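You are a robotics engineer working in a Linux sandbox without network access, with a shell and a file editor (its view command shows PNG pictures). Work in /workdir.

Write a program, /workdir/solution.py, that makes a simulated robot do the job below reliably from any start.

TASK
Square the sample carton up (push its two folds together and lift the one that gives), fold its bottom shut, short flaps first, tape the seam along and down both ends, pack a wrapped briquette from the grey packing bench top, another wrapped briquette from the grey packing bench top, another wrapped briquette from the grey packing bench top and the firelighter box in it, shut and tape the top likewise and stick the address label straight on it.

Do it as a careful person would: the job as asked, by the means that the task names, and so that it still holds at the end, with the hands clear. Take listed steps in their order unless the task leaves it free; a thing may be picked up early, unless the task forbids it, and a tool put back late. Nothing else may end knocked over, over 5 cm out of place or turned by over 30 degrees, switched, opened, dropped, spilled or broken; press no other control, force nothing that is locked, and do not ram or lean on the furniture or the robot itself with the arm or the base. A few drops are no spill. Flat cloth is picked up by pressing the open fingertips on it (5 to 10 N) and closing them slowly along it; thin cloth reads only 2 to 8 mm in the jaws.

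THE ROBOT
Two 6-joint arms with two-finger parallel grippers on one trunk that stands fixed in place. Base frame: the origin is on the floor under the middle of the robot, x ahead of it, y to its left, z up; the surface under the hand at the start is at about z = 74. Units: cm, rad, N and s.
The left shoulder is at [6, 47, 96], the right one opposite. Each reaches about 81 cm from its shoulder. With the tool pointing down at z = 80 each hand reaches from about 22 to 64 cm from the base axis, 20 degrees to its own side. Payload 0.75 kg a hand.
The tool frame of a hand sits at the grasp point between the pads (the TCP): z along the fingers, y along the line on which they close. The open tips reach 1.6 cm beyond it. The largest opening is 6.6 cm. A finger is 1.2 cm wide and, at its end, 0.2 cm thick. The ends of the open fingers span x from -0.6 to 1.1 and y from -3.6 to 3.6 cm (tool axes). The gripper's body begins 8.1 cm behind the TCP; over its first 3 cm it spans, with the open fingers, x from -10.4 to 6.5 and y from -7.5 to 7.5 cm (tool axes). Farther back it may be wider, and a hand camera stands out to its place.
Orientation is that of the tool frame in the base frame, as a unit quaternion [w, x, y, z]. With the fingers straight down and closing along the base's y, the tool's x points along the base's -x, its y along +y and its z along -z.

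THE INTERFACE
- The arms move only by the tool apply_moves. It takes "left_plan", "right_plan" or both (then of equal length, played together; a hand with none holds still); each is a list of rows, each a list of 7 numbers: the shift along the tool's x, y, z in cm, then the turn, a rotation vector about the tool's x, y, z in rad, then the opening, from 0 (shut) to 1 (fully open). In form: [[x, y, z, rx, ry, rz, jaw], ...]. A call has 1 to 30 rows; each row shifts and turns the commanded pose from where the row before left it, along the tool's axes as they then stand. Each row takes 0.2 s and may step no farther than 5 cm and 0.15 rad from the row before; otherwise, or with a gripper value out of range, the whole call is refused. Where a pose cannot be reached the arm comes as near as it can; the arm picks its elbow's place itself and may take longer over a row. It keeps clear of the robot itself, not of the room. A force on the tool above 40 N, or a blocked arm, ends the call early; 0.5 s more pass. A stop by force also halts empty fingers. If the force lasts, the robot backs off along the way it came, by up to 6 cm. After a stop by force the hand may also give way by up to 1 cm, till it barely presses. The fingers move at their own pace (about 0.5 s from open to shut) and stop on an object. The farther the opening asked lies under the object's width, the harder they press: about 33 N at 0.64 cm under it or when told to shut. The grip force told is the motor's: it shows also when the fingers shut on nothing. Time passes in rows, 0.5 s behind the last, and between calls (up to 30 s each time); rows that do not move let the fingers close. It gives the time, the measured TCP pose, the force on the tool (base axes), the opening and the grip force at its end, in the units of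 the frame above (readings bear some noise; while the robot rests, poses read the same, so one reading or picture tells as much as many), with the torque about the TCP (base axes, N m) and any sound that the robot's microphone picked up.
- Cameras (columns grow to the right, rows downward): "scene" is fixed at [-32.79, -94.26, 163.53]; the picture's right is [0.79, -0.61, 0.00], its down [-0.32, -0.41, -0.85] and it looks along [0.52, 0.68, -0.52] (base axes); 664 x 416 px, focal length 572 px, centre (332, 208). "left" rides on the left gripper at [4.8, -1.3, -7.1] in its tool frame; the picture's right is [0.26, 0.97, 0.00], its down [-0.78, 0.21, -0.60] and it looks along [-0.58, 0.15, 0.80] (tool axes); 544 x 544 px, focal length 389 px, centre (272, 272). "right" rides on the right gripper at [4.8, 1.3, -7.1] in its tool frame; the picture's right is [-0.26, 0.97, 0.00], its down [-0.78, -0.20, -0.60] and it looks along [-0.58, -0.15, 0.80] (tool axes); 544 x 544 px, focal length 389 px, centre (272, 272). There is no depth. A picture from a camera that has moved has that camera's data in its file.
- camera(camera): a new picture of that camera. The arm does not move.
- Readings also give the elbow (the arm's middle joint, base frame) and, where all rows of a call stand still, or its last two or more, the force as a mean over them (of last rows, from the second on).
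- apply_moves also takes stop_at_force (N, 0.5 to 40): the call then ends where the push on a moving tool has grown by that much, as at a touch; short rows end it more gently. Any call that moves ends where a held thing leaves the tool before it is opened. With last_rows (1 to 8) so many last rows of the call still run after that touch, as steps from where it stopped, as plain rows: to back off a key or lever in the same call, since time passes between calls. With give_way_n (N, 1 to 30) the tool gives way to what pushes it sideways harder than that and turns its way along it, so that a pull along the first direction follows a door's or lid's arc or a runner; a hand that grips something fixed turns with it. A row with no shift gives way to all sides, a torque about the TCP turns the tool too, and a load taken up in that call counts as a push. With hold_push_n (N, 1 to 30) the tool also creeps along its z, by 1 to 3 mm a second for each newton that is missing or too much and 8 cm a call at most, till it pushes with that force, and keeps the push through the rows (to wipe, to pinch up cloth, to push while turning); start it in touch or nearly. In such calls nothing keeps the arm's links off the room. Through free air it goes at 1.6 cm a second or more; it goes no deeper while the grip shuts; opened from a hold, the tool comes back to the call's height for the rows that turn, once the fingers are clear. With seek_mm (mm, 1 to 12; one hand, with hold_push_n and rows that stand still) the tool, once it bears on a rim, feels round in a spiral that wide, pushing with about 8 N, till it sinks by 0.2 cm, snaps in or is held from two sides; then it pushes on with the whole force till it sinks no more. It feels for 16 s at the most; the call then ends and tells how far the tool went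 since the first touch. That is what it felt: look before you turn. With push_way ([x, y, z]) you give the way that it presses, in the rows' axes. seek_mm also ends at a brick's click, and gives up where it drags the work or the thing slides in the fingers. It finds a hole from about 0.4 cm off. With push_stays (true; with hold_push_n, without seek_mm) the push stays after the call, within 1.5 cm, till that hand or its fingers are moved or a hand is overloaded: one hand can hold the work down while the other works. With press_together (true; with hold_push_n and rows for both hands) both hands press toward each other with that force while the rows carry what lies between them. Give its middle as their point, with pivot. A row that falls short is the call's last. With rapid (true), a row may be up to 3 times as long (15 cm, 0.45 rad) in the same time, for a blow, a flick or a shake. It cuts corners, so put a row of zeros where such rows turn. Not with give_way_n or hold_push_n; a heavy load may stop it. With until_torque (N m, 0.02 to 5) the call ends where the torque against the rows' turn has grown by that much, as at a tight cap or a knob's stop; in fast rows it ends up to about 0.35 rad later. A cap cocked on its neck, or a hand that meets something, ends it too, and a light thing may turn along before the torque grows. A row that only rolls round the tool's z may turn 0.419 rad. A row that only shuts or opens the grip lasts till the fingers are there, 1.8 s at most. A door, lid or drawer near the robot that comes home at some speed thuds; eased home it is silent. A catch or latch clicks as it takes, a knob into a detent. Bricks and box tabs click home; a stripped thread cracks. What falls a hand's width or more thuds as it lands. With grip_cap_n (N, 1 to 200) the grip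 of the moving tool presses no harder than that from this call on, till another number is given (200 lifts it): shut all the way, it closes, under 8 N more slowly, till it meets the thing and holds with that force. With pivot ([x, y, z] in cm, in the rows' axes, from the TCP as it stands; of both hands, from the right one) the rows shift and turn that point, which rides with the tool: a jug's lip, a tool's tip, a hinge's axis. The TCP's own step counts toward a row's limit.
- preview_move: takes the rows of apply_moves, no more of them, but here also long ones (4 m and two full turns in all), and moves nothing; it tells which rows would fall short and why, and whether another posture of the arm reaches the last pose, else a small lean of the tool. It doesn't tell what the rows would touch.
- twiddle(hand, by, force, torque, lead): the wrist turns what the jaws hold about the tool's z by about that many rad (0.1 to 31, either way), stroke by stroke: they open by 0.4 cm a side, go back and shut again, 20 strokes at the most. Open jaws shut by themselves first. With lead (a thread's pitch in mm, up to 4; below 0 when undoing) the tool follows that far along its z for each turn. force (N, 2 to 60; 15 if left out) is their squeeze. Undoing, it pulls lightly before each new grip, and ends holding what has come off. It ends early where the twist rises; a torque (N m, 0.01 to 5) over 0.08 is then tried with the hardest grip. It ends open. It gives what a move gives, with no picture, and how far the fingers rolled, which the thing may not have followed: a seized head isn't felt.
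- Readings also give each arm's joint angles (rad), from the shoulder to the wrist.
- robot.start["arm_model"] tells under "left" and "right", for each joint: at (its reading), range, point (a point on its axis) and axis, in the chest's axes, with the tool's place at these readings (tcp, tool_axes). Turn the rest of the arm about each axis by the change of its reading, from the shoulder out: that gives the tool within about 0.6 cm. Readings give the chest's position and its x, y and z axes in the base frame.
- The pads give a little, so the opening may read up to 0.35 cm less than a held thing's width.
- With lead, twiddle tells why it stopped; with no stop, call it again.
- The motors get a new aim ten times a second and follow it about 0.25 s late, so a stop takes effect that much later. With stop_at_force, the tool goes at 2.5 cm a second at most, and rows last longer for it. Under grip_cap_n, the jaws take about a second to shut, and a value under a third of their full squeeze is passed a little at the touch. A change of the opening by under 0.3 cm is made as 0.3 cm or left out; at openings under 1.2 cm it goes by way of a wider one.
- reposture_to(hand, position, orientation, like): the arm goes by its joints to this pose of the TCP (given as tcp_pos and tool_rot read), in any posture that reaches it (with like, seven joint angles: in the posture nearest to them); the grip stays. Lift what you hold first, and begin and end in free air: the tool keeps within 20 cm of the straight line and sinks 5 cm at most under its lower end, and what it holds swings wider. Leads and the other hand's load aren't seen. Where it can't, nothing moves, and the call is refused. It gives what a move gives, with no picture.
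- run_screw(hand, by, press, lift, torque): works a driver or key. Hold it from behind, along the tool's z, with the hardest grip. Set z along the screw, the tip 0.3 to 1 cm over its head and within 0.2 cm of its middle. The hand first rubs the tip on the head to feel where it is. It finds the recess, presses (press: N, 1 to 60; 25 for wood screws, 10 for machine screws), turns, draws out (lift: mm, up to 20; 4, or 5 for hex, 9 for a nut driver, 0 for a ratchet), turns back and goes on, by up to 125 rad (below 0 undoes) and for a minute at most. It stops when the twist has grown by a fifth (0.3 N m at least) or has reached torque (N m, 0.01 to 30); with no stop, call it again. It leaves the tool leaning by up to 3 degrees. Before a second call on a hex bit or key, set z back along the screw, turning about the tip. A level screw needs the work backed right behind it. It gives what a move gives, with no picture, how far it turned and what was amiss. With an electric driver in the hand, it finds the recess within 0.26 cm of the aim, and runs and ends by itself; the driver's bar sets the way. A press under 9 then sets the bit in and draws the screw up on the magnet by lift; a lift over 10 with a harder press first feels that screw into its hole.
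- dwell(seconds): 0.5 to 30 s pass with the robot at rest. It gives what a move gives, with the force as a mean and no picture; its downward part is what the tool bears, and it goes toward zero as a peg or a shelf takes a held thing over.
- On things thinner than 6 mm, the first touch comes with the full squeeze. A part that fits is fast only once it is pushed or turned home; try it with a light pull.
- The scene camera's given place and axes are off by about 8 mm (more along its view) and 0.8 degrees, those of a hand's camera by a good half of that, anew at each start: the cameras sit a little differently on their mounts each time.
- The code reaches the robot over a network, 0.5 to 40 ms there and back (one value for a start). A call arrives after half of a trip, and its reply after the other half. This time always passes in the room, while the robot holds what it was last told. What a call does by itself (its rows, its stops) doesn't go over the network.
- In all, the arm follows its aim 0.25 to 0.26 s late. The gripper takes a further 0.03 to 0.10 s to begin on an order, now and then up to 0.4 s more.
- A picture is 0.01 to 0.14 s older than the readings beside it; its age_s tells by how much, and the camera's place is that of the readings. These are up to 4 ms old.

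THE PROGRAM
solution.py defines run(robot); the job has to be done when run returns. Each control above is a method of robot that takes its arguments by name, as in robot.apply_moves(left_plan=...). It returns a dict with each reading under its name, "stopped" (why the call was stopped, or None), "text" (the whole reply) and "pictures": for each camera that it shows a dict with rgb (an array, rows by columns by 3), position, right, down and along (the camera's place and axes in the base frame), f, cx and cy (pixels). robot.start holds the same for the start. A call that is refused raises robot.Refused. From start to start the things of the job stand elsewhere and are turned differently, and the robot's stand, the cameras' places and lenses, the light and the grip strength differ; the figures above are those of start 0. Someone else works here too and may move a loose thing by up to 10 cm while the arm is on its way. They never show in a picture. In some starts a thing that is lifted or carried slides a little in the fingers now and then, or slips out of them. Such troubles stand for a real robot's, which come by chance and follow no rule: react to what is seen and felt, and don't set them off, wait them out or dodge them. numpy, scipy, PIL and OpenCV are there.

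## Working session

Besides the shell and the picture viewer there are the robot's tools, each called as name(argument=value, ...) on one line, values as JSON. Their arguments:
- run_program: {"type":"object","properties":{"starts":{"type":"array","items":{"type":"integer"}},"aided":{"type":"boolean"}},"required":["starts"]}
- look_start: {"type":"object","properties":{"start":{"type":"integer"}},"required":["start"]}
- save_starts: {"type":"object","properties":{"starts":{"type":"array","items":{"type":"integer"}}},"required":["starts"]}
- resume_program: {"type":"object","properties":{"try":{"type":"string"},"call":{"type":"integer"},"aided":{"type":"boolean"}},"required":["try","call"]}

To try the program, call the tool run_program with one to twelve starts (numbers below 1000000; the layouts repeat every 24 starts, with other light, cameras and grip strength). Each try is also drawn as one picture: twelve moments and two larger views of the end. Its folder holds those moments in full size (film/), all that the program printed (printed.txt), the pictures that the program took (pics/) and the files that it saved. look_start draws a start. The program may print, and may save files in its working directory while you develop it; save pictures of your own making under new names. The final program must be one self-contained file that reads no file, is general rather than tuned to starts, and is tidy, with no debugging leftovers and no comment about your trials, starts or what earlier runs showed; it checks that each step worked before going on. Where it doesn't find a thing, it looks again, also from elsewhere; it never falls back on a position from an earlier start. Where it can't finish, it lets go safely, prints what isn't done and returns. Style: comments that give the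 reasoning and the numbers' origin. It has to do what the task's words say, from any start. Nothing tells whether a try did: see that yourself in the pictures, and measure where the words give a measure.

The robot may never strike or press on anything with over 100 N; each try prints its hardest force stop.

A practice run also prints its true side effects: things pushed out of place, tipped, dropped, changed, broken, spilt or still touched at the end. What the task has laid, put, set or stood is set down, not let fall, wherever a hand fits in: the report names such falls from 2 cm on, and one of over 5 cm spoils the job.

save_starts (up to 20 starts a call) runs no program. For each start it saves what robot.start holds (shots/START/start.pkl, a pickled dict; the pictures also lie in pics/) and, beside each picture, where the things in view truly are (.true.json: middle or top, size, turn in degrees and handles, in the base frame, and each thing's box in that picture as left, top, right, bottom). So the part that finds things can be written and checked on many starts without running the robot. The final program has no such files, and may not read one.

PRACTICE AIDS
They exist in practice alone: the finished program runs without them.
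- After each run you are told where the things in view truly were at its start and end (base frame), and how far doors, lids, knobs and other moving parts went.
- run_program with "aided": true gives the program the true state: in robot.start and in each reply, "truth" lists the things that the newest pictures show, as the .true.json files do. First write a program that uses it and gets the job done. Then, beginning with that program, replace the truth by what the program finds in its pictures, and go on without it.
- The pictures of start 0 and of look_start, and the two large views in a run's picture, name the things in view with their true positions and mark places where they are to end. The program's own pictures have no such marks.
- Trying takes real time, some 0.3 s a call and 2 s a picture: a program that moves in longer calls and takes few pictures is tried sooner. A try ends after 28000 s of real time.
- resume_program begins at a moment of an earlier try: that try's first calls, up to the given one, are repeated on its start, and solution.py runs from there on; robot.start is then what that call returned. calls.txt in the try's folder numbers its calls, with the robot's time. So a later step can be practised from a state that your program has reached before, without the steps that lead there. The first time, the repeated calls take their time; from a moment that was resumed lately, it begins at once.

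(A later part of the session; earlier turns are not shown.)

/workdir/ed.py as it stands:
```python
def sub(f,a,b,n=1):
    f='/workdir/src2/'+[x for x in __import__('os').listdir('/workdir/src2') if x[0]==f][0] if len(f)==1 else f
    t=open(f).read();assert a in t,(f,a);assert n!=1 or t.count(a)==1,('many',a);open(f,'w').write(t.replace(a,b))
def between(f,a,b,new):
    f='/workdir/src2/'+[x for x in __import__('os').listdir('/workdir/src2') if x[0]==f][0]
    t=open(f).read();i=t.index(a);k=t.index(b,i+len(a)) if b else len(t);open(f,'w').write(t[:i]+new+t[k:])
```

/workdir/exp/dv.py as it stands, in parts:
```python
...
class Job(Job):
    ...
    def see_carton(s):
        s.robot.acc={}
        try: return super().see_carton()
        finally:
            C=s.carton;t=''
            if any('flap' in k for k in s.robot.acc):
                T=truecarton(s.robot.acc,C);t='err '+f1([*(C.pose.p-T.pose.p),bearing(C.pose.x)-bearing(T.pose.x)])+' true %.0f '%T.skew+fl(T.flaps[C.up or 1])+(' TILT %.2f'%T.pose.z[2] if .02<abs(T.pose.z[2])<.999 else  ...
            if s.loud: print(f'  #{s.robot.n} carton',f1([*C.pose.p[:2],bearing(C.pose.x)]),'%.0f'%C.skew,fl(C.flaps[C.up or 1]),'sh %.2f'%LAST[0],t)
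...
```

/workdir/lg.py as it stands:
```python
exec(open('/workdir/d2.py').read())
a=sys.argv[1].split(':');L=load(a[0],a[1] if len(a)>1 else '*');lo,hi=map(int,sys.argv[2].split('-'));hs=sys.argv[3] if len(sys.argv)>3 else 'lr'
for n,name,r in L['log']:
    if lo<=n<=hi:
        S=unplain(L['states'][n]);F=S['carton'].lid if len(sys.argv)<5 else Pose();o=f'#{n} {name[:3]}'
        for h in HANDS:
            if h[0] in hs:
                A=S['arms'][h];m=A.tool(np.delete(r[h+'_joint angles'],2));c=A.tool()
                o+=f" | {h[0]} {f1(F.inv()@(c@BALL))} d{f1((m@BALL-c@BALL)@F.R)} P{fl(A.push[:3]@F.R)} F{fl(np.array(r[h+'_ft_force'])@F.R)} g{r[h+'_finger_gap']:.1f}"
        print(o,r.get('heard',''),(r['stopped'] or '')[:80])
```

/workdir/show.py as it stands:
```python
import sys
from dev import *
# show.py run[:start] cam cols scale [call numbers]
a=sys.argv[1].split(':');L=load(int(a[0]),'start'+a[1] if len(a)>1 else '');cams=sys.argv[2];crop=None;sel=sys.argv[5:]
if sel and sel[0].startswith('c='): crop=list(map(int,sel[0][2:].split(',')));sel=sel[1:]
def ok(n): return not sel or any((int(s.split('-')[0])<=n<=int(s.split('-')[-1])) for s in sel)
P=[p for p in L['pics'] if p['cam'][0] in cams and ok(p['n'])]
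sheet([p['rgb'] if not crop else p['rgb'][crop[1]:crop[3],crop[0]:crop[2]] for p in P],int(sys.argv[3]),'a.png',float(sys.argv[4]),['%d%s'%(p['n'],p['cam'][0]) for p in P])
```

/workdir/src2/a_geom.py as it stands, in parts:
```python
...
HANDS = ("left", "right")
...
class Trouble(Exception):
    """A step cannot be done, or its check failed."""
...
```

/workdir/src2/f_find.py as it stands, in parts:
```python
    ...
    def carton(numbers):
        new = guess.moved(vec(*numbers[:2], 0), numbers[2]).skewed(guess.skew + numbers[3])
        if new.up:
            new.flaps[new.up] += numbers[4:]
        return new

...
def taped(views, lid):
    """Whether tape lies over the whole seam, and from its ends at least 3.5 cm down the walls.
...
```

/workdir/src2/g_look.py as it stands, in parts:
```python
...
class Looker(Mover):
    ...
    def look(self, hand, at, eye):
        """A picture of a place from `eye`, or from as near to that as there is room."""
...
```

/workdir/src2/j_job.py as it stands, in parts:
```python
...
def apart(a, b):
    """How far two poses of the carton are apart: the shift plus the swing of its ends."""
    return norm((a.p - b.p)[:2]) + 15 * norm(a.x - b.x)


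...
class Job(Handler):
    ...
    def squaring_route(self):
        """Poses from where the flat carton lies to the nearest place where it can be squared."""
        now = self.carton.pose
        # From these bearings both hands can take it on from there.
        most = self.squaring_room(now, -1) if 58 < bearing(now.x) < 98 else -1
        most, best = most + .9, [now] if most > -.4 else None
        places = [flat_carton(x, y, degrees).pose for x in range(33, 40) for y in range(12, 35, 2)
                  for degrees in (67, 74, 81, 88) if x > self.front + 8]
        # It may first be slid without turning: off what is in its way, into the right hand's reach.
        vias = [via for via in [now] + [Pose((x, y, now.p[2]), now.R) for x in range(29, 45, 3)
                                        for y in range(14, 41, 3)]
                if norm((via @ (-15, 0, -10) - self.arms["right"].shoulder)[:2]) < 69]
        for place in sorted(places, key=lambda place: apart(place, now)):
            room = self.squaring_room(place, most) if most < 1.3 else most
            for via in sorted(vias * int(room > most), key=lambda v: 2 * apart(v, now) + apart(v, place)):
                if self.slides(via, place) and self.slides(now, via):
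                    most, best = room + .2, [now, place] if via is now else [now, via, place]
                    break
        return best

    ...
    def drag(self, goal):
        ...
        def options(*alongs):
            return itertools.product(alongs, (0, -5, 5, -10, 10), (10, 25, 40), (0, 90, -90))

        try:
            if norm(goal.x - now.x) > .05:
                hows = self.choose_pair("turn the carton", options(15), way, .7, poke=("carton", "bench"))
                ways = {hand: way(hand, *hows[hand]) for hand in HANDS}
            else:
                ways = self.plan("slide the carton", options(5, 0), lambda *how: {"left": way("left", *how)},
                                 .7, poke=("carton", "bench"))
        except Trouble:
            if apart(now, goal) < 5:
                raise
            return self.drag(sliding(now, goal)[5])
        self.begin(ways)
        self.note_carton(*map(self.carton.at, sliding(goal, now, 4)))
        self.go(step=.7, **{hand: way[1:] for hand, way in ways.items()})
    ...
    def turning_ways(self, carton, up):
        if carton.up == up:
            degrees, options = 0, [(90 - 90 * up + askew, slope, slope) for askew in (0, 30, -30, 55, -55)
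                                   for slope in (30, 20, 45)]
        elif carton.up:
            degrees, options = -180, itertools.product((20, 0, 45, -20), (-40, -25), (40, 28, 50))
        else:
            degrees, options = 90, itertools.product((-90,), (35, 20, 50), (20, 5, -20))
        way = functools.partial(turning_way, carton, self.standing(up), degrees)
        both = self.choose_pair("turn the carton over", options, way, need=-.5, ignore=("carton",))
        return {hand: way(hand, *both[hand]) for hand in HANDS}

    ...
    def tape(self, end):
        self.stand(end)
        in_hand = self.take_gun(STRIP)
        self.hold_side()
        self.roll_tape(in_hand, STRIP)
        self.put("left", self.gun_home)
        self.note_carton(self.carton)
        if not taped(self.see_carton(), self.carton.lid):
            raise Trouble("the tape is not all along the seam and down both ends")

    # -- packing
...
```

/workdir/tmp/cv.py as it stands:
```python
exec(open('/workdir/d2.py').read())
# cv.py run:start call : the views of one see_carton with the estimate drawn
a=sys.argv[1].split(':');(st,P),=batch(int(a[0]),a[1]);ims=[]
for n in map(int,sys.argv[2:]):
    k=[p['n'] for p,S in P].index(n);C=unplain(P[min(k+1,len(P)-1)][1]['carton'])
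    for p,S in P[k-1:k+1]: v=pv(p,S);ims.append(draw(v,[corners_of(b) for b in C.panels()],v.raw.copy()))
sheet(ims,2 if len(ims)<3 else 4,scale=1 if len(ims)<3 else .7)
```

```bash
cd /workdir; cat > tmp/e1.py <<'EOF'
exec(open('/workdir/ed.py').read())
sub('j','''        else:
            degrees, options = 90, itertools.product((-90,), (35, 20, 50), (20, 5, -20))
''','''        else:  # fingertips that stand askew to the creases keep the open tube from racking
            degrees, options = 90, itertools.product((-45, -60, -120, -90), (35, 20, 50), (20, 5, -20))
''')
sub('j','[now, place] if via is now else','[now, place] if apart(via, now) < 1.5 else')
sub('j','options(5, 0)','options(0, 5)')
EOF
python3 tmp/e1.py; ./py lg.py 78:79 118-124 lr w | cut -c1-220; sed -n '/== 1 /,/== 2 /p' runs/078_start79/out.txt | cut -c1-120 | grep -v repost; cat tapes.py;  ./py tapes.py 78
```

```text
#119 app | l [16.2 41.3 103.9] d[0.0 -0.0 -0.1] P[0 0 0] F[0 -0 -1] g6.6 | r [38.7 -2.3 104.4] d[-0.1 -0.1 0.0] P[0 0 0] F[-2 -2 0] g6.6  
#120 dwe | l [16.2 41.3 103.9] d[0.0 -0.0 0.1] P[0 0 0] F[1 0 -2] g6.6 | r [38.7 -2.3 104.4] d[-0.1 -0.1 -0.1] P[0 0 0] F[-3 -2 -0] g6.6  
#122 app | l [30.2 33.6 79.5] d[-0.4 0.0 -0.1] P[0 0 0] F[0 -0 1] g0.0 | r [38.7 -2.3 104.4] d[-0.1 -0.1 -0.0] P[0 0 0] F[-2 -2 -0] g6.6  
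#123 app | l [29.6 33.4 79.5] d[0.4 0.0 -3.8] P[0 0 0] F[-1 -0 4] g0.1 | r [38.7 -2.3 104.4] d[-0.1 -0.0 0.0] P[0 0 0] F[2 1 0] g6.6  stopped in row 9 (left hand): the force on the tool passed its limit at 44 N (th
#124 rep | l [30.0 33.4 75.7] d[0.0 0.1 0.0] P[0 0 0] F[2 0 0] g0.0 | r [38.6 -2.4 104.5] d[-0.0 -0.0 -0.1] P[0 0 0] F[2 2 -0] g6.6  
== 1 make room @70 t=119.2
  #77 carton [54.6 33.2 106.5] 2 [0 0 0 0] sh 0.86 err [0.4 0.3 -0.1 -0.1] true 2 [0 0 0 nan]
  #80 third briquette [34.1 6.8 5.0] err [0.1 0.1 -0.0]
  #94 second briquette [33.4 16.6 142.2] err [-0.3 0.6 0.2]
  #113 carton [33.4 29.6 118.2] 2 [0 0 0 0] sh 0.79 err [0.3 0.1 -0.1 0.2] true 2 [0 0 0 nan]
  #121 carton [32.7 29.2 119.0] 2 [0 0 0 0] sh 0.80 err [0.3 0.2 -0.1 0.2] true 2 [0 0 0 nan]
#123 l [29.6 33.4 80.6] d [ 0.4  0.  -3.8] r0.8 F [-1. -0.  4.] g 0.08 stopped in row 9 (left hand): the force on the to
  !! #123  < wrapped make_room drag go go play>
Trying to make room: stopped in row 9 (left hand): the force on the tool passed its limit at 44 N (the readings are from
  #132 carton [32.6 29.0 119.0] 2 [0 0 0 0] sh 0.82 err [0.2 0.1 -0.1 0.2] true 2 [0 0 0 nan]
  #140 carton [32.3 29.0 119.1] 2 [0 0 0 0] sh 0.81 err [0.2 0.1 -0.1 0.1] true 2 [0 0 0 nan]
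  #148 carton [32.3 29.0 119.2] 2 [0 0 0 0] sh 0.81 err [0.3 0.2 -0.1 0.2] true 2 [0 0 0 nan]
  #156 carton [32.1 29.1 119.6] 2 [0 0 0 0] sh 0.78 err [0.3 0.1 -0.1 0.2] true 2 [0 0 0 nan]
  #159 second briquette [32.2 58.9 120.1] err [0.2 0.2 0.1]
  #177 carton [32.3 31.9 119.6] 2 [0 0 0 0] sh 0.79 err [0.3 0.1 -0.1 0.1] true 2 [0 0 0 -0]
  #187 carton [34.3 28.0 89.6] 2 [0 0 0 0] sh 0.89 err [0.3 0.2 -0.1 0.0] true 2 [0 0 0 -0]
== 2 square the carton @187 t=360.0
# tapes.py RUN [starts glob]: every tape check of a batch, unfolded
exec(open('/workdir/d2.py').read())
import re
def unfolded(V,lid,res=.09):
    u,v=np.meshgrid(np.arange(-21.3,21.3,res),np.arange(7,-7,-res));P=lid@np.stack([np.clip(u,-11.3,11.3),v,-np.maximum(abs(u)-11.3,0)],-1)
    ims=[cv2.remap(w.rgb,np.float32(w.project(P)),None,cv2.INTER_LINEAR) for w in V];im=np.where((u<0)[...,None],*ims)
    for m in (u<-11.3,(u>=-11.3)&(u<0),(u>=0)&(u<11.3),u>=11.3): im[m]/=np.percentile(im[m],97)
    im=np.uint8(255*np.clip(im,0,1)**.8)
    for x in range(-20,21):
        c=int((np.sign(x)*(abs(x)+.3*(abs(x)>10))+21.3)/res);im[-(12 if abs(x) in(0,11,16) else 4):,c]=(0,0,255)
    im[len(im)//2,::12]=(0,0,255);return im
def stats(V,lid):
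    o='';across=vec(-.9,-.3,.3,.9,-6,-5,5,6)[:,None,None]*Y
    for v,line in ((V[0],-11.3*X-np.outer(np.linspace(1.2,3.5,6),Z)),(V[0],np.outer(np.linspace(-10,10,20),X)),(V[1],np.outer(np.linspace(-10,10,20),X)),(V[1],11.3*X-np.outer(np.linspace(1.2,3.5,6),Z))):
        t=v.tones();u=np.float32(v.project(lid@(line+across)))
        for c in t[:2]: w=cv2.remap(np.float32(c),u,None,1);d=w[:4].mean(0)-np.median(w[4:]);o+=' %.2f'%np.percentile(d,20)
        o+=' |'
    return o
ims=[];lab=[];run=int(sys.argv[1])
for st,P in batch(run,*sys.argv[2:]):
    N=[p['n'] for p,S in P];T=open(f'runs/{run:03d}_start{st}/out.txt').read()
    for m in re.finditer(r'#(\d+) carton[^\n]*\n(== 7 |== 16 |  !! #\d+  < wrapped tape>)',T):
        k=N.index(int(m[1]));k0=k-2*(P[k-2][0]['cam']=='left' and P[k-3][0]['cam']=='right' and not P[k-3][1]['held']);V=[pv(*x) for x in P[k0-1:k0+1]];lid=unplain(P[min(k+1,len(P)-1)][1]['carton']).lid
        if os.environ.get('S'): print(st,m[1],stats(V,lid))
        ims.append(unfolded(V,lid));lab.append(f'{st} {m[1]} {m[2][2:5]} {taped(V,lid)}')
sheet(ims,3,labels=lab)
```

View /workdir/tmp/a.png

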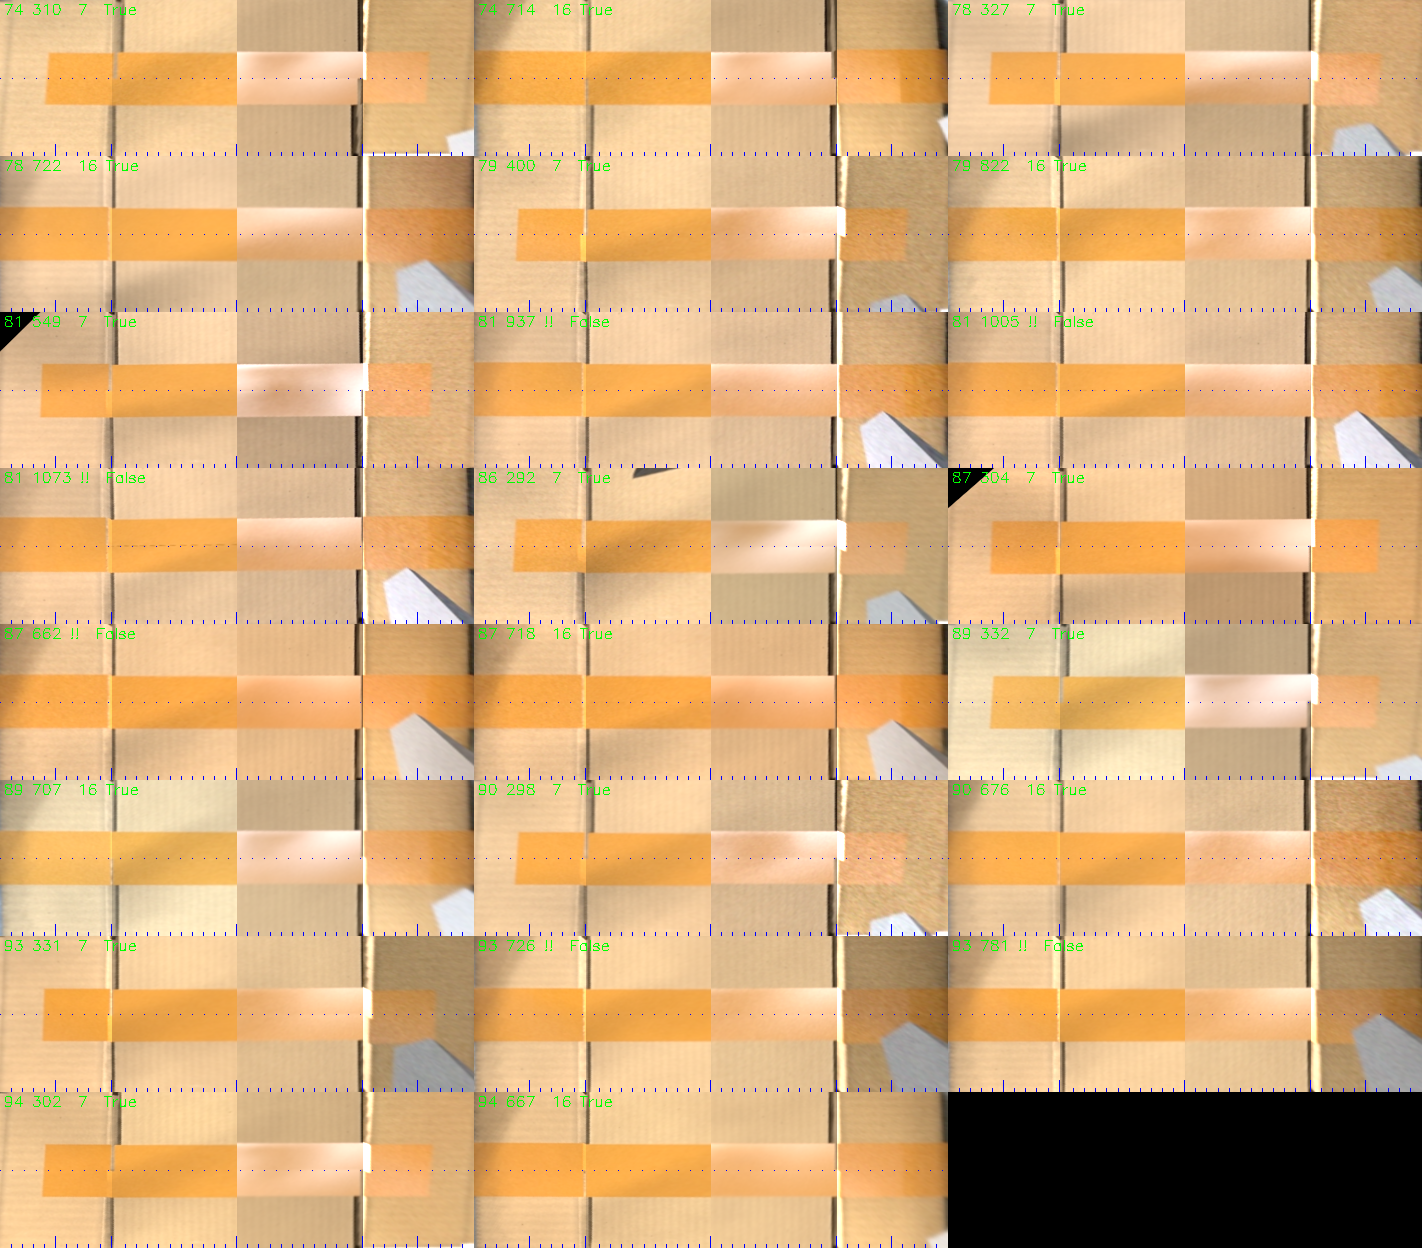

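```bash
cd /workdir; cat > tmp/e1.py <<'EOF'
exec(open('/workdir/ed.py').read())
sub('j','''        if not taped(self.see_carton(), self.carton.lid):
            raise Trouble("the tape is not all along the seam and down both ends")
''','''        views, lid = self.see_carton(), self.carton.lid
        for aside in (0, 6, None):  # a finger may hide an end
            if taped(views, lid):
                return
            if aside is not None:
                views += [self.look(hand, lid @ (14 * side, aside, -7), lid @ (25 * side, 7 * side, 15))
                          for hand, side in zip(HANDS, (1, -1))]
        raise Trouble("the tape is not all along the seam and down both ends")
''')
EOF
python3 tmp/e1.py; sed -n '/== 14 /,$p' runs/078_start86/out.txt | grep -v repost| cut -c1-130 | head -12; ./py tmp/cv.py 78:86 629 632 2>&1 | tail -1; ./py show.py 78:86 lr 4 .6 622-632
```

```text
== 14 tack the top shut @583 t=1353.2
  #595 carton [37.0 22.0 62.9] 87 [52 86 52 84] sh 0.68 err [-0.1 0.3 0.0 0.2] true 89 [52 88 53 88]
  #598 tape gun [27.0 48.4 14.0] err [-0.3 0.1 0.0]
   in hand [0.6 0.6 -0.3] [-0.0 0.1 2.0]
#614 l [ 37.9  25.1 103.4] d [-0.2 -0.2 -0.6] r0.6 F [-1. -1.  7.] g 2.16  {'heard': 'rip'}
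#615 l [ 46.3  41.6 101.6] d [-0.   0.  -0.3] r1.5 F [-2. -0. -3.] g 2.16  {'heard': 'rip, rip, rip'}
#616 l [49.5 47.9 90.4] d [-0.1  0.3 -0.4] r1.8 F [ 5.  8. -7.] g 2.16  {'heard': 'rip'}
#617 l [49.6 48.1 89.3] d [ 0.   0.2 -0.2] r1.1 F [ 2.  6. -1.] g 2.16  {'heard': 'rip'}
#619 l [47.7 44.3 93. ] d [-0.   0.4 -0.3] r1.1 F [ 3.  6. -7.] g 2.19  {'heard': 'rip'}
#623 l [46.3 41.5 95.2] d [-0.1  0.5 -0.3] r0.7 F [ 4.  4. -8.] g 2.22  {'heard': 'snap'}
  #632 carton [37.0 22.0 62.9] 87 [90 86 90 84] sh 0.63 err [-0.1 0.3 0.0 0.3] true 89 [90 90 90 90]
  !! #632  < wrapped tack see_carton see_carton>
```

View /workdir/tmp/a.png

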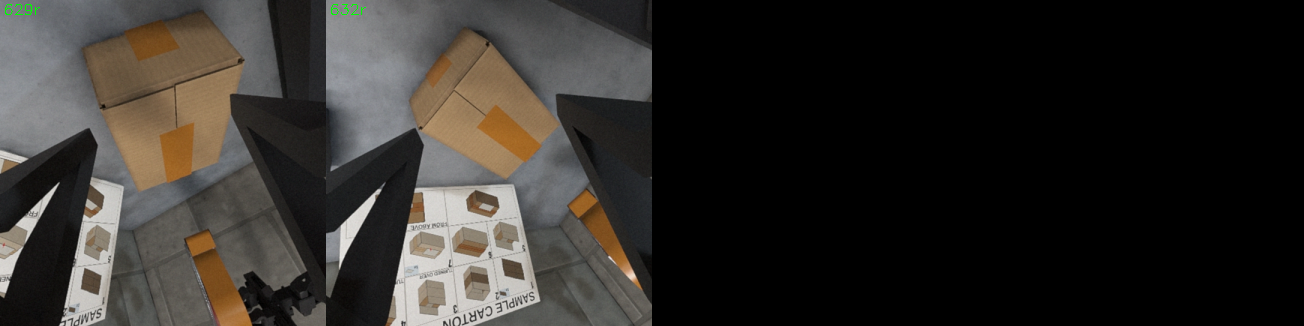

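```bash
cd /workdir && ls && wc -l src2/* && cat exp/o.py | head -20 && cat m mk.py
```

```text
build.py
calfit.py
calfit2.py
d2.py
dev.py
dry.py
dry0.py
ed.py
exp
fmap.py
go
lg.py
m
mk.py
mont.py
pics
py
runs
servo.py
shots
show.py
sim.py
simall
solution.py
src
src2
src2_old
start0
tapes.py
tmp
tr
unf.py
   128 src2/a_geom.py
   178 src2/b_arm.py
   311 src2/c_bot.py
    72 src2/d_things.py
   202 src2/e_view.py
   225 src2/f_find.py
   153 src2/g_look.py
   194 src2/h_ways.py
   121 src2/i_hand.py
   556 src2/j_job.py
    72 src2/z_dev.py
  2212 total
ATTEMPTS=1;UPTO=4;TR2=(3,);Job.loud=2
class Job(Job):
    def go(s,step=2.,turn=.1,rest=0,**w):
        if s.k in TR2 and len(w)==2 and isinstance(w['left'],list) and len(w['left'])>4:
            F=Pose(s.carton.pose.p*vec(1,1,0)+74*Z,s.carton.lid.R)
            for a,b in zip(w['left'],w['right']):
                super().go(step,turn,0,left=[a],right=[b]);r=s.robot;r.camera(camera='scene');o=f'#{r.n}'
                try:
                    C=truecarton(r.fresh,s.carton);G=C.pose
                    o+=' C'+f1(F.inv()@G.p)+' x'+f1(10*G.x@F.R)+' z'+f1(10*G.z@F.R)+' sk%.0f'%C.skew
                    for h,i in zip(HANDS,(1,3)):
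                        o+=f' | {h[0]}'+f1(C.wall(i)[0].inv()@(s.where(h)@BALL))+'d'+f1(-s.lag(h)@F.R)+fl(np.array(s.reply[h+'_ft_force'])@F.R)
                except Exception as e: o+=repr(e)
                print(o)
        else: super().go(step,turn,rest,**w)
    def fold_short(s,end): s.stand(end)
#!/bin/bash
cd /workdir; python3 mk.py exp/dv.py exp/o.py "$@"
import sys,pickle,glob,os
# mk.py [final] exp/x.py [run[:start] call]
a=sys.argv[1:];files=[x for x in a if x.endswith('.py')];rest=[x for x in a if not x.endswith('.py') and x!='final']
src=sorted(glob.glob('/workdir/src2/*.py'))
if 'final' in a: src=[s for s in src if 'z_dev' not in s]
t=''.join(open(f).read() for f in src)+''.join('\n'+open(f).read() for f in files)
if rest:
    r=rest[0].split(':');d=glob.glob(f'/workdir/runs/{int(r[0]):03d}_start{r[1] if len(r)>1 else "*"}')[0]
    st=pickle.load(open(d+'/log.pkl','rb'))['states'][int(rest[1])]
    t+=f'\nSTATE=pickle.loads({pickle.dumps((int(rest[1]),st))!r})\n'
open('/workdir/solution.py','w').write(t)
```

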